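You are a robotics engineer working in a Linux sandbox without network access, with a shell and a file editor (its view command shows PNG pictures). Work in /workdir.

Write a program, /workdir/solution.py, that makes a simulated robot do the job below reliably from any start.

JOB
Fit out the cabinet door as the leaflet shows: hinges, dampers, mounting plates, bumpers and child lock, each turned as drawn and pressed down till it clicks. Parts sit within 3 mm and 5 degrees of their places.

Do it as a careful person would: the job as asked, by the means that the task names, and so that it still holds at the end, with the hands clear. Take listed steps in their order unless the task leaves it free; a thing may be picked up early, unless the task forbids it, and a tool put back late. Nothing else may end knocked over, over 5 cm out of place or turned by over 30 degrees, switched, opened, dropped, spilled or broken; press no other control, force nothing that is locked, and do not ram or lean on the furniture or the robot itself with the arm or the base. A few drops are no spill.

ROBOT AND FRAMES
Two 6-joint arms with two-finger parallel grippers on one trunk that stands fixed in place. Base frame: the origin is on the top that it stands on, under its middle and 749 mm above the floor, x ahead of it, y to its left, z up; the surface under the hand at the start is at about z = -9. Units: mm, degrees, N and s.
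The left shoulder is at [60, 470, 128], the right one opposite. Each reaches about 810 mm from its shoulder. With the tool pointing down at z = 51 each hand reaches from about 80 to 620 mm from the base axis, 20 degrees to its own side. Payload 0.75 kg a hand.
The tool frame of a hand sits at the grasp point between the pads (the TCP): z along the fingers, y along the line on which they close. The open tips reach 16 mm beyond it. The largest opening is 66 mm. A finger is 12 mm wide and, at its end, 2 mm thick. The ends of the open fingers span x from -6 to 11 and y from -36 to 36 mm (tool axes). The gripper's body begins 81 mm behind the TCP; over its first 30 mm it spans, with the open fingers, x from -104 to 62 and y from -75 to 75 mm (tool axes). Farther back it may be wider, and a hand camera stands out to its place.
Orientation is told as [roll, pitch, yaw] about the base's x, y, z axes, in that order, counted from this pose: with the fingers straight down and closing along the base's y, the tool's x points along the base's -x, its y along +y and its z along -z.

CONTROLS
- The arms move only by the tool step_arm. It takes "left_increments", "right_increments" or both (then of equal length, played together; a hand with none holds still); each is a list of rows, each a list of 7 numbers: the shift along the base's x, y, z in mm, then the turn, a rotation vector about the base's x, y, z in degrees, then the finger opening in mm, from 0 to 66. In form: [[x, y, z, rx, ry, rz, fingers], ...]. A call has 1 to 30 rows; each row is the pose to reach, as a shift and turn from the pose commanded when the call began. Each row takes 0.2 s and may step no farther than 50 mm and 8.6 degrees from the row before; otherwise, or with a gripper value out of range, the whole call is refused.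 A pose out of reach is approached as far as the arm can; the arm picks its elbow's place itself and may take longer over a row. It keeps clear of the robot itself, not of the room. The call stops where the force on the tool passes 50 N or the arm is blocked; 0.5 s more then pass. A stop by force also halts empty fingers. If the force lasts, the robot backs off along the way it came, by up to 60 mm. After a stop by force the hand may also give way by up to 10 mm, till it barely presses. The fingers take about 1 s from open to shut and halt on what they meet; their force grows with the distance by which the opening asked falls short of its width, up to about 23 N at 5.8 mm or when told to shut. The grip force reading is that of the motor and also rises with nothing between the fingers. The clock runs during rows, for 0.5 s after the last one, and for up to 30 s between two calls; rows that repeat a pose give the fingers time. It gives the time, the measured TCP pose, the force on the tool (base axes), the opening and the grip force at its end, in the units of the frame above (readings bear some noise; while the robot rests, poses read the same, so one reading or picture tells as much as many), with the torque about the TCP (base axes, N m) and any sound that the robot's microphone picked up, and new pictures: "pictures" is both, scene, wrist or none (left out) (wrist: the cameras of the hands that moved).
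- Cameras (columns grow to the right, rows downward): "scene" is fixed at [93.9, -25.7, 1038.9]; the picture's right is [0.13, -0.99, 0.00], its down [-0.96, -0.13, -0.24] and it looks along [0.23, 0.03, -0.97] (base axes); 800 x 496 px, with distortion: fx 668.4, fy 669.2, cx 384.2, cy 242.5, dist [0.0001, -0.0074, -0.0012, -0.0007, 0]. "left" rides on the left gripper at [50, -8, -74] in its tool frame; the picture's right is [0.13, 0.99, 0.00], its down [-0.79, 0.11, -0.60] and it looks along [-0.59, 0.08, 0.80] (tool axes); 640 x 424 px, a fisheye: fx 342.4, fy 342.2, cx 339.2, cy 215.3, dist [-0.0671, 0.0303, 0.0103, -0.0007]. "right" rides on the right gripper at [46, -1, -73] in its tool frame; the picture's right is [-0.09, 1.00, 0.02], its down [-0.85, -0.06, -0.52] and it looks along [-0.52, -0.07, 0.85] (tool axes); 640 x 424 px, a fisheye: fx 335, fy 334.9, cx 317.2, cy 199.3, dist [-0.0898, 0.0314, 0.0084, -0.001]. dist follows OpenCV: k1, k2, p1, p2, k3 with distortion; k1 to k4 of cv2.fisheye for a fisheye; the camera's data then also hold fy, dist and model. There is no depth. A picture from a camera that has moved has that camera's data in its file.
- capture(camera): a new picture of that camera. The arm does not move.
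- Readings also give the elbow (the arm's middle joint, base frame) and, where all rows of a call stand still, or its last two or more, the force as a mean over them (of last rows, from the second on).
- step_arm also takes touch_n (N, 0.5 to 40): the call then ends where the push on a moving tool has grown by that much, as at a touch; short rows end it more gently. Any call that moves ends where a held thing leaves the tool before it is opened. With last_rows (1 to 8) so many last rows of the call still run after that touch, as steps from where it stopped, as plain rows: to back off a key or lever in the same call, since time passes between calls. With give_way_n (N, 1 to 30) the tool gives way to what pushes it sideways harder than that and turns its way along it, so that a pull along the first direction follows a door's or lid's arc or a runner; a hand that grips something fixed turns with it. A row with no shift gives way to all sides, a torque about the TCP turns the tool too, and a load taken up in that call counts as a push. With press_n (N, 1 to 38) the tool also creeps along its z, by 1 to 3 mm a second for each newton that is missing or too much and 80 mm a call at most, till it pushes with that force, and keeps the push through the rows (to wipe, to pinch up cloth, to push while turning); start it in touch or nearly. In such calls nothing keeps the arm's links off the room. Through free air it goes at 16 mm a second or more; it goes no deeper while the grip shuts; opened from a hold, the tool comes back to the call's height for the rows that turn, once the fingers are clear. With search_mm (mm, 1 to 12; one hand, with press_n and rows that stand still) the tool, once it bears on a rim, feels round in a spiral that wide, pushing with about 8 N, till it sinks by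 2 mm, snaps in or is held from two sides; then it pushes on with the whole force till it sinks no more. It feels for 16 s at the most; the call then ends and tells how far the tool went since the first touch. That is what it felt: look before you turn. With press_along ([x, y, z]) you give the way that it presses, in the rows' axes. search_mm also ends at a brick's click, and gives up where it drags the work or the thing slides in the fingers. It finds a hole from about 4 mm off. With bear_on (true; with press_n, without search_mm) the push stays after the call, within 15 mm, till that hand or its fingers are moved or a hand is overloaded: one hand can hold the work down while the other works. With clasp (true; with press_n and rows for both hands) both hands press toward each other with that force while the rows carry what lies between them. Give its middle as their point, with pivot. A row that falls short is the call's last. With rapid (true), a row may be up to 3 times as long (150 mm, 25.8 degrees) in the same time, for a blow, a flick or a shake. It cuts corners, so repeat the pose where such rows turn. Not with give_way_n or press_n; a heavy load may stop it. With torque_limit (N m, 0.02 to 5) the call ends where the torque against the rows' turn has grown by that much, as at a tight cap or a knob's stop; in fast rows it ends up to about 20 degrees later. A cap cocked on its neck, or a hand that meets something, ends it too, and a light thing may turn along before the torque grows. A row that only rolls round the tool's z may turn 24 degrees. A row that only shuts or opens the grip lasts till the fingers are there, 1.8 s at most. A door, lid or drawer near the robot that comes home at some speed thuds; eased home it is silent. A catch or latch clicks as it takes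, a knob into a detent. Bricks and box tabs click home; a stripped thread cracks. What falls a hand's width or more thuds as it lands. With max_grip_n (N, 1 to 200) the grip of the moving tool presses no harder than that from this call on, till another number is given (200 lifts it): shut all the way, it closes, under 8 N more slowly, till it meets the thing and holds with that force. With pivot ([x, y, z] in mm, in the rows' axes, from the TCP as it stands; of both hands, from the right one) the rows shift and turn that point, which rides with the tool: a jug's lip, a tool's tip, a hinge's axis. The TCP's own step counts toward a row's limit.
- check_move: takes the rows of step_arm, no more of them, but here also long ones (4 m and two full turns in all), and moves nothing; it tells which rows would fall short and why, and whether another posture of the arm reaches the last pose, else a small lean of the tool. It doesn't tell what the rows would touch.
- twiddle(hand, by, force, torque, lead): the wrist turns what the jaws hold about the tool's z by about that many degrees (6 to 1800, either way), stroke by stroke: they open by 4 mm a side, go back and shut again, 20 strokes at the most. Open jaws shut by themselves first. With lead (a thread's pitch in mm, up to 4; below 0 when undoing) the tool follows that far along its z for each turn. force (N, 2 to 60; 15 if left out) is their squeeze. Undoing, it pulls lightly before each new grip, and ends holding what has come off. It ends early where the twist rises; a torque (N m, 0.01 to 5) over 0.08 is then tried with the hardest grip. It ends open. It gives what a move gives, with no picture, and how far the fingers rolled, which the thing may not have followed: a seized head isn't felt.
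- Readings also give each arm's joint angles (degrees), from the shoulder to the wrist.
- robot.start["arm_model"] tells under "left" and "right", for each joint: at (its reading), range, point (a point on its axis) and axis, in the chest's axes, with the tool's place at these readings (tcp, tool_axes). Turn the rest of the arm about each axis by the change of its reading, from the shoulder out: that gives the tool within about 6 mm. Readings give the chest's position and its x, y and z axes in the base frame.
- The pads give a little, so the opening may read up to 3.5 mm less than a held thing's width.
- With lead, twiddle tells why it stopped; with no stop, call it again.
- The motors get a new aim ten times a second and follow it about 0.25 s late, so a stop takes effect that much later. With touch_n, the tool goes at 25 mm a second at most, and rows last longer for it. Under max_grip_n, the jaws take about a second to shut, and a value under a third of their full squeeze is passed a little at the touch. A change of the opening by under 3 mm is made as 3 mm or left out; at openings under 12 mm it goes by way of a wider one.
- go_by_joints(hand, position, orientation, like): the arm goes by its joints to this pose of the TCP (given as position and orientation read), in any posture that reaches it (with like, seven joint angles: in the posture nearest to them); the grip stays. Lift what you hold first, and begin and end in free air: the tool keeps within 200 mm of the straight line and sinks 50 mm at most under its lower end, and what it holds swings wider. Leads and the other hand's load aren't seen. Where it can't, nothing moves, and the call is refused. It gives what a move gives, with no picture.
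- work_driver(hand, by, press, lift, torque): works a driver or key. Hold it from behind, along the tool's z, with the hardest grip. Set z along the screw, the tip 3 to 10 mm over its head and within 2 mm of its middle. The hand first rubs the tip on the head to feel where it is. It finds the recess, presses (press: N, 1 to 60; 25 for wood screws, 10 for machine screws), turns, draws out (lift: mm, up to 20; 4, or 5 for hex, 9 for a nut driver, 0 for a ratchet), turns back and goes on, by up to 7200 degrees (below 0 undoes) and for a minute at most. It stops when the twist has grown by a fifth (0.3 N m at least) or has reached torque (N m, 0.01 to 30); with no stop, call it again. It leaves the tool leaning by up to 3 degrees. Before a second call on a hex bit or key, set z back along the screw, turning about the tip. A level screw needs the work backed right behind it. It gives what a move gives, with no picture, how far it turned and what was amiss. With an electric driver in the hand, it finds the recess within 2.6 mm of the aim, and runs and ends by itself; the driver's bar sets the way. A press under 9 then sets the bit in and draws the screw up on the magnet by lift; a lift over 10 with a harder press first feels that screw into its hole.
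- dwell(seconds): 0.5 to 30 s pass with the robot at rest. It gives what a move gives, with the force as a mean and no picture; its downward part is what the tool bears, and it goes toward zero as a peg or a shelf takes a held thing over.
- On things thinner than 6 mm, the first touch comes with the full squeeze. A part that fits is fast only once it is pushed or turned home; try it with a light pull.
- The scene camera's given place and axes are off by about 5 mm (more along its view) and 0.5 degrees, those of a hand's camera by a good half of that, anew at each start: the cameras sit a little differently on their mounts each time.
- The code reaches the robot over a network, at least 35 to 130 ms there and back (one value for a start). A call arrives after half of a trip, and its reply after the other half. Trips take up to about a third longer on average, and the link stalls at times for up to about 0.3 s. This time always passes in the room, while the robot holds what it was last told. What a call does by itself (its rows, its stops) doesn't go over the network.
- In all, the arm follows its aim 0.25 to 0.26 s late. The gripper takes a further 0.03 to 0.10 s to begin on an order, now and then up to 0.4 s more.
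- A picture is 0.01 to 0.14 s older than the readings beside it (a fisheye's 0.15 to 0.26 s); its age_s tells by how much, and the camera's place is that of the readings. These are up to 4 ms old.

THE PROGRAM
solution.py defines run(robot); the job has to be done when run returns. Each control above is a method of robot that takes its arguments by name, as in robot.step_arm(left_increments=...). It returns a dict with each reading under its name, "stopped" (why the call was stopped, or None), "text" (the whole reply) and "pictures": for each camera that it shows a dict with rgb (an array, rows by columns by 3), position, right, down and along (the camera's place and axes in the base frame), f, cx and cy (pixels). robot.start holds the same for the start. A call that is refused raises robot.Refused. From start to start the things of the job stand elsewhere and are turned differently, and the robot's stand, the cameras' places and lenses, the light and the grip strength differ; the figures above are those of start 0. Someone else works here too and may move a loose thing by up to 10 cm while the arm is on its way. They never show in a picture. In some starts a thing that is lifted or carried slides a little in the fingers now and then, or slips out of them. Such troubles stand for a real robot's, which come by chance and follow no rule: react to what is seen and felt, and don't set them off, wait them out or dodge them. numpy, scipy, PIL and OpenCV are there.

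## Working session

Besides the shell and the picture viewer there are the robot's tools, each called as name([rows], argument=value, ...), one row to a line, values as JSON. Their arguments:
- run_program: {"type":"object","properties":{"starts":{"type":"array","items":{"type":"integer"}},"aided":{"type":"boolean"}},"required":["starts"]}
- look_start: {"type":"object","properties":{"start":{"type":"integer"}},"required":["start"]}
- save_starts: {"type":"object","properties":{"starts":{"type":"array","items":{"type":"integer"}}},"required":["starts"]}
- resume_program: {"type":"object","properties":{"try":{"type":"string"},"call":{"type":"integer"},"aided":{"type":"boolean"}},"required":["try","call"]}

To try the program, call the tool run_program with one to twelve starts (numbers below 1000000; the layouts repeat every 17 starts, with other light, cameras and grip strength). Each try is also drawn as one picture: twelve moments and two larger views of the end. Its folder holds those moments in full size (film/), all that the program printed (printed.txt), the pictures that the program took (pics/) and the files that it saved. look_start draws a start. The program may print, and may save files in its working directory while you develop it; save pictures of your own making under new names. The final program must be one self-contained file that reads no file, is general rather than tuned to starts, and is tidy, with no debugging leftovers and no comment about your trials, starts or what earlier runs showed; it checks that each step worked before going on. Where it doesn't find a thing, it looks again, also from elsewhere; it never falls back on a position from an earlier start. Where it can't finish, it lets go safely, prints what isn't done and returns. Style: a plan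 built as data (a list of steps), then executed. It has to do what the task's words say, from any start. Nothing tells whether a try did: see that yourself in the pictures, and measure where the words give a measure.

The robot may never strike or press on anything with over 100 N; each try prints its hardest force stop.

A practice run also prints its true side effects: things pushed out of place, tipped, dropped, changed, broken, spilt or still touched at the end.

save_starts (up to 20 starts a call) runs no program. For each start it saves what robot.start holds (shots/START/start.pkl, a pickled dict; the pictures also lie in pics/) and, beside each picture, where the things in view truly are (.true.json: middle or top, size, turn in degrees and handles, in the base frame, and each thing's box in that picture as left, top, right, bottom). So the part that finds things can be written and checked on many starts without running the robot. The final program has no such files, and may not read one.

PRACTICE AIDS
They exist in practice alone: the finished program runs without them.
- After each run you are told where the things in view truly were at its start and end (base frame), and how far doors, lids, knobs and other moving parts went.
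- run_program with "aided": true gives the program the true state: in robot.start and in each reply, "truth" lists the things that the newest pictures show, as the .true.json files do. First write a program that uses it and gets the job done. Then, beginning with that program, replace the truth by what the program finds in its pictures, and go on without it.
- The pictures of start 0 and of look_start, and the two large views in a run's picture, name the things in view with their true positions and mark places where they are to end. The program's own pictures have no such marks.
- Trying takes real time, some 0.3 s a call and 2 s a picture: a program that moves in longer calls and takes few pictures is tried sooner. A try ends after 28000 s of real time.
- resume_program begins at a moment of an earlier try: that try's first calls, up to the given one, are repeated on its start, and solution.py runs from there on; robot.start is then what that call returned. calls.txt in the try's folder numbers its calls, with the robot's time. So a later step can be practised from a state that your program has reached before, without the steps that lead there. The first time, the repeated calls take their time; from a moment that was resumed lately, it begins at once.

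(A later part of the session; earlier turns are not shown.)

```bash
cd /workdir && cat src/70_world.py src/74_survey.py
```

```text
# ---------------------------------------------------------------- the work place

@dataclass(eq=False)
class Thing:
    """Something on the table; the pose of an arm's load is in the tool frame."""
    kind: str
    shape: Shape
    pose: np.ndarray
    clicked: bool = False
    presses: int = 0

    @property
    def centre(self):
        return apply(self.pose, self.shape.centre)

    def gaps(self, cloud, far=25.0):
        """Distance to each of these balls, up to far."""
        local, gaps = (cloud[:, :3] - self.pose[:3, 3]) @ self.pose[:3, :3], np.full(len(cloud), far)
        near = (abs(local - self.shape.centre) - self.shape.half).max(1) - cloud[:, 3] < far
        if near.any():
            gaps[near] = np.minimum(self.shape.distance(local[near]) - cloud[near, 3], far)
        return gaps

    def hides(self, points, eye):
        back = inverse(self.pose)
        return self.shape.hides(apply(back, points), apply(back, eye), 0)


@functools.cache
def finger_screen(gap):
    return Shape(fingers(gap) + finger_roots(gap), spacing=30)


def placed(cloud, T):
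    return np.c_[apply(T, cloud[:, :3]), cloud[:, 3]]


class World:
    """What is known of the table, and the ways of looking at it and of moving over it."""

    CRUISE = 122.0

    def __init__(self, robot):
        self.robot, self.working = robot, None
        self.arms = [Arm(robot, side) for side in SIDES]
        self.forget()

    def forget(self):
        self.calibration = Calibration(self.robot.start)
        for arm in self.arms:
            arm.calibration = self.calibration
        self.slabs, self.parts, self.searched, self.failures = {}, [], [], []
        self.fixtures = [Thing("robot", Shape([rod((x, y, -20), (x, y, top), radius, "black")], spacing=500), np.eye(4))
                         for x, y, top, radius in ROBOT_COLUMNS]
        self.scale, self.shapes, self.surveys, self.stale = 0.0, {}, 0, False
        self.refresh()

    @property
    def table(self):
        return self.calibration["table"][0]

    @property
    def door(self):
        return next((slab for slab in self.slabs.values() if slab.kind == "door"), None)

    @property
    def things(self):
        return [*self.slabs.values(), *self.parts, *self.fixtures]

    def refresh(self):
        """Takes over the calibration's newest scale and places."""
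        if abs(self.calibration["scale"][0] - self.scale) > 4e-4:
            self.scale = self.calibration["scale"][0]
            self.shapes = {kind: nominal_shape(kind).scaled(self.scale) for kind in MODELS}
        for name, slab in self.slabs.items():
            slab.shape, slab.pose = self.shapes[slab.kind], self.calibration.slab(name)

    def add_slab(self, kind, T):
        name = f"{kind} {len(self.calibration.blocks)}"
        self.calibration.declare(name, [T[0, 3], T[1, 3], heading(T)], [60, 60, 20])
        self.slabs[name] = Thing(kind, self.shapes[kind], T)
        return name

    def name_of(self, slab):
        return next(name for name in self.slabs if self.slabs[name] is slab)

    def shift(self, slab, T):
        """Gives a slab a new pose, together with the parts on it."""
        for part in self.parts:
            if (abs(apply(inverse(slab.pose), part.centre)) < slab.shape.half + 6)[:2].all():
                part.pose = T @ inverse(slab.pose) @ part.pose
        slab.pose = T

    @contextlib.contextmanager
    def without(self, part):
        self.parts.remove(part)
        try:
            yield
        finally:
            self.parts.append(part)

    def look(self, arm):
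        arm.settle()
        picture = self.robot.capture(camera=arm.side)["pictures"][arm.side]
        view = self.posed(View(picture, arm.side, arm.joints, arm.gap))
        if arm.load:
            view.screens.append((arm.load.shape, view.tool @ arm.load.pose, 1.0))
        return view

    def posed(self, view):
        """The view, with its camera placed by the newest calibration."""
        view.tool = self.calibration.tool(view.side, view.joints)
        view.camera = view.tool @ self.calibration.mount(view.side)
        view.screens = [(finger_screen(round(view.gap)), view.tool, 1.0)]
        return view

    def screened(self, view, *exposed):
        """The view with all the known things but these as screens."""
        things = [thing for thing in self.things if thing not in exposed]
        return view.varied(screens=view.screens + [(thing.shape, thing.pose, 0.3) for thing in things])

    def sight(self, view, name, fit):
        """Feeds a slab's fit to the calibration."""
        self.calibration.add(view.side, view.joints, name, view.camera, fit, self.scale)
        self.refresh()
        self.posed(view)

    def floor(self, places):
        """The height of the table or slab at each place."""
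        heights = np.full(np.shape(places)[:-1], self.table)
        for slab in self.slabs.values():
            local = (np.asarray(places)[..., :2] - slab.pose[:2, 3]) @ slab.pose[:2, :2]
            for solid in slab.shape.solids:
                low, high = solid.points.min(0), solid.points.max(0)
                inside = ((local > low[:2]) & (local < high[:2])).all(-1)
                heights = np.maximum(heights, self.table + high[2] * inside)
        return heights

    def gaps(self, cloud):
        """Distance from each ball of a cloud to the table and to all that stands on it."""
        return np.min([cloud[:, 2] - cloud[:, 3] - self.table] + [thing.gaps(cloud) for thing in self.things], axis=0)

    def clearance(self, cloud):
        return self.gaps(cloud).min()

    def nearest_arm(self, place):
        return min(self.arms, key=lambda arm: np.linalg.norm(arm.linkage.shoulder - place))

    def searches(self, spot):
        """How often a spot has been searched in vain."""
        return sum(np.linalg.norm((spot - other)[:2]) < 14 for other in self.searched)

    def lacking(self):
        """The kinds of part, largest first, of which one is not accounted for."""
        known = [thing.kind for thing in self.things + [arm.load for arm in self.arms if arm.load]]
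        return [kind for kind, count in COUNTS.items() if known.count(kind) < count]

    @staticmethod
    def cloud(arm):
        """The hand with its load, in the tool frame."""
        hand = hand_cloud(round(max(arm.gap, arm.opening)))
        return hand if arm.load is None else np.vstack([hand, placed(arm.load.shape.cloud, arm.load.pose)])

    def aloft(self, arm, q, height):
        """The posture, raised till all of the hand is that high over the table."""
        cloud = self.cloud(arm)
        for _ in range(4):
            lack = self.table + height - (apply(arm.pose_at(q), cloud[:, :3])[:, 2] - cloud[:, 3]).min()
            q = arm.raised(q, lack) if lack > 2 else q
        return q

    def route(self, arm, goal, height, by_home):
        start, end = self.aloft(arm, arm.joints, height), self.aloft(arm, goal, height)
        stops = [start, end]
        if by_home:
            stops[1:1] = [np.r_[q[0], -15, 105, 0, 90, q[5]] for q in stops]
        across = [self.aloft(arm, q, height) for a, b in itertools.pairwise(stops) for q in arm.between(a, b, 38, 6.5)]
        climbs = []
        for low, high in ((arm.joints, start), (goal, end)):
            rise = arm.pose_at(high)[2, 3] - arm.pose_at(low)[2, 3]
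            climbs.append([arm.raised(low, h) for h in np.arange(22, rise, 22)])
        return climbs[0] + [start], across, climbs[1][::-1] + [goal]

    def travel(self, arm, goal):
        """Moves to a posture over the tops of the things, once the other arm is out of the way."""
        if self.working not in (None, arm):
            self.park(self.working)
        self.working, cloud = arm, self.cloud(arm)

        def room(postures):
            return min(self.clearance(placed(cloud, arm.pose_at(q))) for q in postures)

        if apart(arm.tool, arm.pose_at(goal))[0] < 150 and room(arm.between(arm.joints, goal, 12, 5)) >= 22:
            return arm.follow([goal], 30)
        for height, by_home in ((self.CRUISE, False), (self.CRUISE + 60, False), (self.CRUISE, True)):
            up, across, down = self.route(arm, goal, height, by_home)
            if room(across) >= min(12, room([up[-1], across[-1]]) - 3) and room(down) > -2:
                return arm.follow(up + across + down, 46)
        raise Trouble(f"the {arm.side} arm has no free way")

    def park(self, arm):
        self.travel(arm, np.array([-5.0, -15, 105, 0, 90, 0]))
        self.working = None


# ---------------------------------------------------------------- finding the boards and the leaflet

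class Chart:
    """A grid over the table; its rows run along y and its columns along x."""

    CELL = 2.0

    def __init__(self, low=(0, -590), high=(640, 590)):
        self.places = np.stack(np.meshgrid(*(np.arange(a, b, self.CELL) for a, b in zip(low, high))), -1)

    def points(self, heights):
        return np.dstack([self.places, heights * np.ones(self.places.shape[:2])])

    def over(self, thing, margin):
        """The cells on a thing's footprint."""
        local = apply(inverse(thing.pose), self.points(thing.centre[2])) - thing.shape.centre
        return (abs(local) - thing.shape.half).max(2) < margin

    def edges(self, views, height, feature):
        """The edges that the views agree on at one height, as vectors of twice their normal's angle."""
        points, total, count = self.points(height), 0, 0.5
        for view in views:
            seen = view.sees(points.reshape(-1, 3)).reshape(*points.shape[:2], 1)
            image = feature(np.log(view.colours(view.project(points)) + 8))
            slope = np.atleast_3d(cv2.Sobel(image, -1, 1, 0) + 1j * cv2.Sobel(image, -1, 0, 1))
            doubled = (slope ** 2).mean(2) / ((abs(slope) ** 2).mean(2) + 0.05)
            total, count = total + seen * np.dstack([doubled.real, doubled.imag]), count + seen
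        return (total / count).astype(np.float32)

    def match(self, edges, points, tangents, yaws):
        """The place and yaw at which an outline agrees best with the edges, and how well."""
        half = int(np.linalg.norm(points[:, :2], axis=1).max() / self.CELL) + 2
        padded, results = np.pad(edges, ((half, half), (half, half), (0, 0))), []
        for yaw in yaws:
            cells = ((points @ turn(Z, yaw).T)[:, :2] / self.CELL).round().astype(int) + half
            doubled = 2 * (np.arctan2(tangents[:, 1], tangents[:, 0]) + np.radians(yaw + 90))
            template = np.zeros((2 * half + 1, 2 * half + 1, 2), np.float32)
            template[cells[:, 1], cells[:, 0]] = np.c_[np.cos(doubled), np.sin(doubled)] / len(points)
            _, merit, _, (column, row) = cv2.minMaxLoc(cv2.matchTemplate(padded, template, cv2.TM_CCORR))
            results.append((merit, pose(turn(Z, yaw), (*self.places[row, column], 0))))
        return max(results, key=lambda result: result[0])


def find_leaflet(world, views):
    """The leaflet as a wedge that leans back from the long edge between paper and table, which the door may hide."""
    chart = Chart((world.door.centre[0], -400), (720, 400))
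    edges = chart.edges(views, world.table + 1, lambda image: image[..., 2] - image[..., 0])
    edges[chart.over(world.door, 8)] = 0
    line = np.arange(-195, 196, 3.0)[:, None] * Y
    _, T = chart.match(edges, line, np.tile(Y, (len(line), 1)), np.arange(-25, 25, 0.5))
    ends = [-225, 225, *apply(inverse(T) @ world.door.pose, world.door.shape.corners)[:, 1]]
    wedge = Solid([(x, y, z) for y in ends for x, z in ((-4, 0), (220, 0), (175, 270), (220, 270))], "white")
    return Thing("leaflet", Shape([wedge], spacing=500), shifted(T, world.table * Z))


def find_boards(world, views):
    """Adds the boards that show in the views and are not known yet."""
    chart, shape, top = Chart(), world.shapes[BOARDS[0]], BOARD_TOP * world.scale
    edges = chart.edges(views, world.table + top, lambda image: image)
    rim = (abs(shape.points[:, 2] - top) < 0.1) & ~shape.flat
    while kinds := set(BOARDS) - {slab.kind for slab in world.slabs.values()}:
        for slab in world.slabs.values():
            edges[chart.over(slab, 4)] = 0
        _, T = chart.match(edges, shape.points[rim], shape.tangents[rim], np.arange(0, 180, 1.5))
        T = shifted(T, world.table * Z)
        near = best_views(views, apply(T, shape.corners), 8)
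        fits = {(kind, flip): fit_shape(world.shapes[kind], T @ pose(turn(Z, flip)), near, stiffness((5, 5, 1), (0.2, 0.2, 3)), (6, 3, 2))
                for kind in sorted(kinds) for flip in (0, 180)}
        (kind, _), fit = max(fits.items(), key=lambda item: item[1].score)
        if fit.score < 0.45:
            return
        world.add_slab(kind, fit.pose)


def locate(world, slab, views):
    """A slab's fit near its last place, or None if the views show too little of that."""
    shape, level = slab.shape, stiffness((5, 5, 0.02), (0.01, 0.01, 2))
    views = [world.screened(view, slab) for view in best_views(views, apply(slab.pose, shape.cloud[::9, :3]), 6)]
    still = fit_shape(shape, slab.pose, views, stiffness((1, 1, 0.02), (0.01, 0.01, 0.3)), (4, 3, 2))
    if still.support - still.merit < 12:
        return None
    fits = [fit_shape(shape, slab.pose, views, level, (14, 8, 4, 2))]
    if fits[0].score < 0.68:
        chart = Chart(slab.centre[:2] - shape.radius - 120, slab.centre[:2] + shape.radius + 120)
        top = (DOOR_TOP if slab.kind == "door" else BOARD_TOP) * world.scale
        rim = abs(shape.points[:, 2] - top) < 0.1
        edges = chart.edges(views, world.table + top, lambda image: image)
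        for other in set(world.slabs.values()) - {slab}:
            edges[chart.over(other, 3)] = 0
        _, T = chart.match(edges, shape.points[rim], shape.tangents[rim], heading(slab.pose) + np.arange(-45, 46, 1.5))
        fits.append(fit_shape(shape, shifted(T, world.table * Z), views, level, (10, 6, 3, 2)))
    best = max(fits, key=lambda fit: fit.merit)
    note(slab.kind[0] + " %.2f/%d" % (still.score, still.merit))  #D
    return best if best.score > 0.55 and best.merit > max(1.2 * still.merit, 0) + 8 else still


def watch(world, views):
    """Follows the slabs' small shifts; a slab that has been moved farther calls for a new survey."""
    for slab in world.slabs.values():
        if fit := locate(world, slab, views):
            way = np.linalg.norm(apply(fit.pose, slab.shape.corners) - apply(slab.pose, slab.shape.corners), axis=1).max()
            note("%.1f" % way)  #D
            if fit.score > 0.55 and fit.merit > 15:
                world.shift(slab, fit.pose)
            if fit.score < 0.27 or way > 8:
                world.stale = True
                raise Trouble(f"the {slab.kind} has been moved")


def best_views(views, points, count):
    """The views that show most of the points from nearest by."""
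    merits = [view.sees(points).mean() / np.linalg.norm(view.eye - points.mean(0)) ** 2 for view in views]
    return [views[i] for i in np.argsort(merits)[::-1][:count] if merits[i] > 0]
```

```bash
cd /workdir && cat src/76_parts.py src/72_calibrate.py
```

```text
# ---------------------------------------------------------------- finding the parts

def plain_pixels(world, view):
    """The pixels in which only a bare, level face should show."""
    rays = view.rays(np.mgrid[:view.rgb.shape[0]:2, :view.rgb.shape[1]:2][::-1].reshape(2, -1).T)
    depths = (world.table - view.eye[2]) / np.minimum(rays[:, 2], -1e-3)
    plain = rays[:, 2] < -0.6
    for thing in world.things:
        back = inverse(thing.pose)
        depth, material = thing.shape.cast(apply(back, view.eye), rays @ back[:3, :3].T)
        bare = np.isin(material, ("white", "wood")) & (thing in world.slabs.values())
        plain, depths = plain & (bare | (depth > depths)), np.minimum(depth, depths)
    points = view.eye + rays * depths[:, None]
    heights = points[:, 2].reshape(view.rgb[::2, ::2].shape[:2])
    level = cv2.morphologyEx(heights, cv2.MORPH_GRADIENT, np.ones((3, 3))) < 0.2
    plain = (plain & view.sees(points)).reshape(heights.shape) & level
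    return cv2.erode(plain.astype(np.float32), np.ones((3, 3)))


def oddness(world, views, chart):
    """How much detail all the views show on each cell of a face that should be bare."""
    points = chart.points(world.floor(chart.places) + 6).reshape(-1, 3)
    total, count = np.zeros((2, len(points)))
    for view in views:
        image, plain = np.log(view.smooth[::2, ::2] + 10), plain_pixels(world, view)
        image = np.dstack([2.5 * image - 1.5 * image.mean(2, keepdims=True), np.ones_like(plain)]) * plain[..., None]
        fine, broad = (cv2.GaussianBlur(image, (0, 0), sigma) + 1e-6 for sigma in (0.8, 2.5))
        detail = np.minimum(np.linalg.norm(fine / fine[..., 3:] - broad / broad[..., 3:], axis=2), 0.5)
        maps = cv2.GaussianBlur(np.dstack([detail * plain, plain]), (0, 0), 2.5)
        index = np.flatnonzero(unit(view.eye - points)[:, 2] > 0.65)
        index = index[world.screened(view).sees(points[index])]
        column, row = (view.project(points[index]) / 2).round().astype(int).T
        detail, share = maps[row, column].T
        weight = share * (250 / np.linalg.norm(view.eye - points[index], axis=1)) ** 4
        total[index] += weight * np.log(0.01 + detail / (share + 1e-3))
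        count[index] += weight
    usual = np.median(total[count > 0.3] / count[count > 0.3])
    on_robot = (points[:, 0] < 180) & (abs(points[:, 1]) > 350)
    odd = (np.maximum(total - usual * count, 0) / (count + 0.15) * ~on_robot).reshape(chart.places.shape[:2])
    return cv2.morphologyEx(odd, cv2.MORPH_TOPHAT, np.ones((31, 31)))


def odd_spots(world, chart, odd, radius):
    """Places within reach where something of that radius stands out, and the larger holes; each with its oddness."""
    size = round(1.4 * radius / chart.CELL)
    ring = cv2.circle(np.zeros((2 * size + 1, 2 * size + 1), np.uint8), (size, size), size, 1)
    odd = cv2.GaussianBlur(odd, (0, 0), 0.3 * (radius - 6) / chart.CELL)
    merits = odd - 0.7 * cv2.dilate(odd, ring)
    reach = np.min([np.linalg.norm(chart.places - arm.linkage.shoulder[:2], axis=2) for arm in world.arms], axis=0)
    peaks = (odd == cv2.dilate(odd, np.ones((11, 11)))) & (merits > 0.15) & (reach < 680)
    spots = sorted(zip(merits[peaks], chart.places[peaks]), key=lambda spot: -spot[0])[:12]
    spots += [(0.5, apply(slab.pose, hole.centre)[:2])
              for slab in world.slabs.values() for hole in slab.shape.holes if hole.radius > 9.8 * world.scale]
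    return [(merit, np.r_[place, world.floor(place) + 6]) for merit, place in spots]


RESTS = {
    "hinge": [Z, (0, 0.94, -0.33), (0, 1, 0.05), (0, -0.98, 0.19), (0.77, -0.64, 0), (-0.77, -0.64, 0)],
    "damper": [Z, Y, X, -X, -Z, (0, -0.95, 0.3)],
    "plate": [Z, Y, (0, -0.79, -0.61), (0, -0.91, 0.41)],
    "bumper": [Z, Y, -Z, (0, 0.8, 0.6)],
    "lock": [Z, Y, -Y, X, -X, (0.87, 0, -0.5), (-0.87, 0, -0.5), (0, -0.92, -0.38)],
}


def all_round(count):
    """Directions spread evenly over a sphere."""
    z, yaw = np.linspace(1 - 1 / count, 1 / count - 1, count), 2.4 * np.arange(count)
    return np.c_[np.sqrt(1 - z * z) * np.cos(yaw), np.sqrt(1 - z * z) * np.sin(yaw), z]


def leanings(kind):
    """The upward directions of a part that leans on something."""
    return [turn(X, degrees)[2] for degrees in range(18, 180, 18)] if kind == "bumper" else all_round(70)


def resting(up):
    """The shortest rotation that brings this direction of a part to the top."""
    return turn(X, 180) if up[2] < -0.999 else turn(unit(np.cross(up, Z)), angle(np.array(up), Z))


class Patch:
    """The edges around a place in one view, by direction, for trying outlines at many shifts at once."""

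    BINS = 8

    def __init__(self, view, centre, radius, shifts):
        self.view, self.middle = view, view.project(centre)
        self.step = 1.2 * view.focal[0] / np.linalg.norm(centre - view.eye)
        moves = ((view.project(centre + shifts) - self.middle) / self.step).round().astype(int)
        reach, self.half = abs(moves).max(), round(1.3 * radius) + 4
        self.moves, size = moves + reach, self.half + reach
        pixels = self.middle + self.step * np.mgrid[-size:size + 1, -size:size + 1].T
        dx, dy = ((view.colours(pixels + way) - view.colours(pixels - way)) / 2 for way in 1.2 * np.eye(2))
        floor = 0.035 * view.colours(pixels).mean(2) + view.grain
        ways = np.arange(self.BINS) * np.pi / self.BINS
        energy = np.array([((np.cos(way) * dx + np.sin(way) * dy) ** 2).sum(2) for way in ways], np.float32)
        strength = energy / (energy + floor.astype(np.float32) ** 2 + 4 * np.roll(energy, self.BINS // 2, axis=0))
        strength = np.array([(layer + cv2.dilate(layer, np.ones((3, 3)))) / 2 for layer in strength])
        self.windows = np.lib.stride_tricks.sliding_window_view(strength, (2 * reach + 1,) * 2, (1, 2))

    def merits(self, shape, T):
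        """How well the shape's edges agree with the picture's at each shift."""
        trace = Trace(shape, T, self.view, 0)
        cells = ((trace.pixels - self.middle) / self.step).round().astype(int) + self.half
        column, row = np.clip(cells, 0, self.windows.shape[1] - 1).T
        way = (np.arctan2(*trace.normals.T[::-1]) / np.pi * self.BINS).round().astype(int) % self.BINS
        total = np.tensordot(trace.weights.astype(np.float32), self.windows[way, row, column], 1)
        return total[self.moves[:, 1], self.moves[:, 0]] - 0.45 * trace.weights.sum()


def pose_guesses(world, kind, spot, views, ups):
    """Poses of a part near a spot with one of these directions upward, likeliest first."""
    shape = world.shapes[kind]
    radius = 8 + shape.radius / 2
    across = np.arange(-radius, radius + 1, 1.5)
    places = np.array([p for p in itertools.product(across, across) if np.hypot(*p) <= radius])
    floors = world.floor(spot[:2] + places)
    base = world.floor(spot[:2])
    heights = np.arange(max(floors.min() - 12, world.table), floors.max() + 7, 3)
    shifts = np.array([(*place, height - base) for height in heights for place in places])
    patches = [Patch(view.varied(screens=view.screens[:1]), np.r_[spot[:2], base + shape.half.min()], shape.radius, shifts)
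               for view in views]
    guesses = []
    for up in ups:
        for yaw in range(0, 1 if kind == "bumper" and abs(up[2]) == 1 else 360, 15):
            rotation = turn(Z, yaw) @ resting(up)
            T = pose(rotation, np.r_[(spot - rotation @ shape.centre)[:2], base - (shape.corners @ rotation[2]).min()])
            merits = sum(patch.merits(shape, T) for patch in patches)
            guesses.append((merits.max(), shifted(T, shifts[merits.argmax()])))
    return [T for _, T in sorted(guesses, key=lambda guess: -guess[0])]


def without_rims(world, view):
    """The view with the rims of the slabs' holes blanked, which could pass for round parts."""
    mask = view.field.astype(np.uint8)
    for slab in world.slabs.values():
        for hole in slab.shape.holes:
            for ring in (hole.points[:, 2] > hole.centre[2], hole.points[:, 2] < hole.centre[2]):
                pixels = view.project(apply(slab.pose, hole.points[ring])).round().astype(np.int32)
                cv2.polylines(mask, [cv2.convexHull(pixels)], True, 0, 4)
    return view.varied(field=mask > 0)


def plausible(world, shape, T):
    """Whether a part so placed rests on something and is inside nothing."""
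    gaps = world.gaps(placed(shape.cloud, T))
    cores = np.array([(*solid.centre, 0) for solid in shape.solids])
    return gaps.min() < 2.5 and np.mean(gaps < -2) < 0.08 and np.mean(world.gaps(placed(cores, T)) < -0.5) < 0.3 + 0.4 / len(cores)


def recognise(world, kind, spot, views, ups, hints=()):
    """The best fit of such a part near a spot, from the likeliest poses and from those hinted at."""
    shape, best = world.shapes[kind], Fit(pose(None, spot))
    around = spot + np.array(list(itertools.product((-9, 9), (-9, 9), (0, 12))))
    views = [without_rims(world, view) for view in best_views([world.screened(view) for view in views], around, 4)]
    if len(views) > 1:
        count, reaches = (8, (6, 4, 2)) if len(ups) < 10 else (20, (14, 9, 6, 4, 2))
        for T in [*hints, *pose_guesses(world, kind, spot, views, ups)[:count]]:
            fit = fit_shape(shape, T, views, stiffness(3, 10, pose(None, shape.centre)), reaches)
            if fit.merit > best.merit and plausible(world, shape, fit.pose):
                best = fit
    return best


def close_views(world, spot, height):
    """Pictures of a spot from all round, with the hand at least that high over the table."""
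    arm = world.nearest_arm(spot)
    if arm.load is None:
        arm.opening = 66.0
    cloud, postures = world.cloud(arm), []
    around = spot + np.array(list(itertools.product((-6, 0, 6), (-6, 0, 6), (0,))))
    for yaw in (-130, -45, 45, 130):
        choices = []
        for twist, lean, roll in itertools.product((0, -25, 25), (0, -15, 15, 35), (0, -15, 15)):
            for distance in (165, 190, 215, 245, 280):
                T = viewpoint(world, arm, spot, distance, yaw + twist, lean, roll, 26 if arm.load is None else 10)
                eye, q = apply(T, world.calibration.mount(arm.side)[:3, 3]), arm.solve(T)
                hand = placed(cloud, T)
                if arm.linkage.margin(q) > 1 and hand[:, 2].min() > world.table + height and world.clearance(hand) > 22:
                    hidden = np.any([thing.hides(around, eye) for thing in world.things], axis=0).mean()
                    slant = abs(angle(eye - spot, Z) - 27)
                    choices.append((distance + 120 * hidden + 1.5 * slant + 0.4 * np.abs([twist, lean, roll]).sum(), q))
                    break
        postures += [q for _, q in sorted(choices, key=lambda choice: choice[0])[:1]]
    views = []
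    for q in sorted(postures, key=lambda q: q[5] * -np.sign(arm.joints[5])):
        world.travel(arm, q)
        views.append(world.look(arm))
    return views


def find_parts(world, views):
    """Adds the lacking parts that the views show plainly; returns the doubtful spots with their promise."""
    chart, doubts = Chart(), []
    for kind in world.lacking():
        for odd, spot in odd_spots(world, chart, oddness(world, views, chart), world.shapes[kind].radius):
            if kind in world.lacking():
                fit = recognise(world, kind, spot, views, RESTS[kind])
                part = Thing(kind, world.shapes[kind], fit.pose)
                if fit.merit > 12 and kind != "bumper" and not world.searches(part.centre):
                    world.parts.append(part)
                else:
                    doubts.append((min(fit.merit, 15) + 8 * odd - 10 * world.searches(spot), kind, spot))
    return doubts


def examine(world, spot, former=None):
    """Looks closely at a spot and returns the part that is there: the one that was thought to be, or a lacking one."""
    views = close_views(world, spot, 110 if {"hinge", "plate"} & set(world.lacking()) else 55)
    watch(world, views)
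    kinds, hints, fits = world.lacking(), [], []
    if former:
        world.parts.remove(former)
        kinds, hints = [former.kind], [former.pose]
    for ups in (RESTS.get, leanings):
        fits += [(kind, recognise(world, kind, spot, views, ups(kind), hints)) for kind in kinds]
        kind, fit = max(fits, key=lambda item: item[1].merit)
        if fit.score > 0.5 and fit.merit >= 6:
            break
    say("examine", spot.round(), kind, len(views), len(fits), "%.2f/%d" % (fit.score, fit.merit), "up", fit.pose[2, :3], *(["off", degs(offset_of(fit.pose, former.pose))] if former else []))  #D
    keep("examine", views, world, kind=kind, pose=fit.pose, spot=spot, hints=hints)  #D
    if fit.merit < 6 or fit.score < 0.42:
        world.searched.append(spot)
        return None
    world.parts.append(replace(former, pose=fit.pose) if former else Thing(kind, world.shapes[kind], fit.pose))
    return world.parts[-1]


def seek_parts(world, views):
    """Finds the lacking parts in views from above, with a closer look at the likeliest spots."""
    visited = []
    for _, kind, spot in sorted(find_parts(world, views), key=lambda doubt: -doubt[0]):
        known = visited + [part.centre for part in world.parts]
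        if kind in world.lacking() and len(visited) < 8 and all(np.linalg.norm((spot - other)[:2]) > 14 for other in known):
            visited.append(spot)
            examine(world, spot)
    say("lacking", world.lacking())  #D


def is_gone(world, part, views):
    """Whether the views show that a part is no longer where it was."""
    views = best_views([world.screened(view, part) for view in views], apply(part.pose, part.shape.cloud[::9, :3]), 4)
    return fit_shape(part.shape, part.pose, views, stiffness(1, 2), (3, 2)).merit < 0


def survey(world):
    """Looks over the whole table for what has been moved or lost."""
    views = [view for arm in world.arms for view in overflight(world, arm)]
    keep("survey", views, world)  #D
    for slab in world.slabs.values():
        if (fit := locate(world, slab, views)) and fit.score > 0.5:
            world.shift(slab, fit.pose)
    find_boards(world, views)
    world.parts = [part for part in world.parts if part.clicked or not is_gone(world, part, views)]
    world.surveys, world.stale = world.surveys + 1, False
    seek_parts(world, views)


# ---------------------------------------------------------------- finding the door and calibrating on it

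def fit_mount(calibration, views):
    """Corrects a hand camera's place on its bracket by where it sees the open fingers."""
    side, shape = views[0].side, Shape(fingers(views[0].gap))
    shape.lengths[shape.points[:, 2] < -38] = 0
    views = [view.varied(camera=calibration.mounts[side], screens=[]) for view in views]
    fits = [fit_shape(shape, pose(None, (x, y, 0)), views, stiffness(4, 0.4), (20, 12, 6, 3, 2), np.eye(4))
            for x in (-4, 0, 4) for y in (-4, 0, 4)]
    calibration.mounts[side] = inverse(max(fits, key=lambda fit: fit.score).pose) @ calibration.mounts[side]


def door_guesses(world, view):
    """Poses that the door may have, by each blue patch of its label's size."""
    red, _, blue = np.log(view.smooth + 8).transpose(2, 0, 1)
    blueness = cv2.GaussianBlur(blue - red, (0, 0), 1.5)
    mask = cv2.morphologyEx(blueness, cv2.MORPH_TOPHAT, np.ones((71, 71))) > 0.3
    mask = cv2.morphologyEx((mask & (blueness > 0.1)).astype(np.uint8), cv2.MORPH_CLOSE, np.ones((5, 5)))
    for outline in cv2.findContours(mask, cv2.RETR_EXTERNAL, cv2.CHAIN_APPROX_NONE)[0]:
        points = view.on_plane(outline[:, 0], world.table + 16)[:, :2].astype(np.float32)
        centre, size, yaw = cv2.minAreaRect(points)
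        if 52 < max(size) < 92 and 16 < min(size) < 36 and cv2.contourArea(points) > 0.65 * size[0] * size[1]:
            for flip in (0, 180):
                yield pose(turn(Z, yaw + flip + 90 * (size[1] > size[0])), (*centre, world.table)) @ pose(None, 2 * Y)


def spot_door(world, view):
    """The door's fit in one picture, from its label alone."""
    fits = [Fit(np.eye(4))]
    for T in door_guesses(world, view):
        for depth in (-0.08, 0, 0.08):
            guess = shifted(T, depth * (T[:3, 3] - view.eye))
            fits.append(fit_shape(world.shapes["door"], guess, [view], stiffness(25, 5), (24, 16, 10, 6, 3, 2), T))
    return max(fits, key=lambda fit: fit.support)


def viewpoint(world, arm, target, distance, yaw, lean=0.0, roll=0.0, row=18.0):
    """The tool's pose to look at a target; yaw counts from the arm's own direction, row from the fingers'."""
    outward = target - arm.linkage.shoulder
    rotation = turn(Z, np.degrees(np.arctan2(outward[1], outward[0]))) @ turn(Y, -lean) @ turn(X, roll) @ turn(Z, yaw) @ TOOL_DOWN
    aim = world.calibration.mount(arm.side)[:3, 3] + distance * turn(Y, -row)[:, 2]
    return pose(rotation, target - rotation @ aim)


def resight(world, view):
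    """Improves the calibration with each slab that shows well in a view."""
    for name, slab in world.slabs.items():
        views = [world.screened(view, slab)]
        if Trace(slab.shape, slab.pose, views[0], 2).weights.sum() > 60:
            fit = fit_shape(slab.shape, slab.pose, views, stiffness((1, 1, 0.2), (0.05, 0.05, 0.15)), (8, 5, 3))
            fit = fit_shape(slab.shape, fit.pose, views, stiffness(6, 1.5), (2, 2))
            if fit.score > 0.5:
                world.sight(view, name, fit)


def calibrate(world, arm):
    """Finds the door and learns the arm's errors by looking at it from many postures."""
    stances = [(300, 0, 10, 0), (250, 80, 0, 0), (270, 100, 30, 20), (230, 20, 25, 30),
               (340, -20, 35, 0), (230, -30, 20, -30), (270, -110, 30, -15), (250, -75, 0, 0)]
    views = []

    def look(target, stance):
        for ahead in range(0, 120, 10):
            q = arm.solve(viewpoint(world, arm, target + ahead * X, *stance))
            q = world.aloft(arm, arm.raised(q, 0), world.CRUISE + 15)
            if world.clearance(placed(world.cloud(arm), arm.pose_at(q))) >= 25:
                break
        world.travel(arm, q)
        views.append(world.look(arm))
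        return views[-1]

    places = [(320, 20, 0), (220, 0, 0), (420, 0, 0), (320, -200 * SIDES[arm.side], 0)]
    for target in [world.door.centre] + places if world.door else places:
        view = look(target, stances[0])
        fit_mount(world.calibration, views)
        fit = spot_door(world, world.posed(view))
        if fit.score > 0.6 and fit.support > 80:
            break
    else:
        raise Trouble("the door is not to be seen")
    name = world.name_of(world.door) if world.door else world.add_slab("door", fit.pose)
    for stance in stances[1:]:
        look(fit.pose[:3, 3], stance)
    fit_mount(world.calibration, views)
    for view in map(world.posed, views):
        door = world.door
        guess = swung(door.shape, door.pose, view)
        fits = [spot_door(world, view), fit_shape(door.shape, guess, [view], stiffness(10, 3), (12, 8, 5, 3, 2))]
        fit = max((fit for fit in fits if apart(fit.pose, door.pose)[1] < 20), key=lambda fit: fit.support, default=None)
        if fit and fit.score > 0.55:
            world.sight(view, name, fit)
    return views


def verify_calibration(world, views):
    """Checks that the door shows where it should in nearly all of each arm's views."""
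    for side in SIDES:
        fits = [fit_shape(world.door.shape, world.door.pose, [view], stiffness(0.3, 0.1), (3, 2)) for view in views if view.side == side]
        say("verify", *("%.2f" % fit.score for fit in fits))  #D
        if sum(fit.score > 0.5 for fit in fits) < 7:
            raise Trouble(f"the door's pictures from the {side} hand do not agree")


def overflight(world, arm):
    """Pictures from above of all of the table that the arm reaches, from other places with each survey."""
    swing, twist = ((0, 0), (8, 50), (-8, -50))[world.surveys % 3]
    rings = [(520, (70, 48, 26)), (425, (8, 32, 56, 80)), (320, (82, 54, 26, -2)), (215, (-4, 38, 80))]
    views = []
    if arm.load is None:
        arm.opening = 66.0
    for radius, bearings in rings:
        for bearing in bearings:
            facing = turn(Z, (bearing + swing) * SIDES[arm.side])
            place = np.r_[(arm.linkage.shoulder + radius * facing[:, 0])[:2], world.table + 200]
            T = pose(facing @ turn(Y, 6) @ turn(Z, twist) @ TOOL_DOWN, place)
            if world.clearance(placed(world.cloud(arm), T)) >= 25:
                world.travel(arm, arm.raised(arm.solve(T), 0))
                views.append(world.look(arm))
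    return views
```

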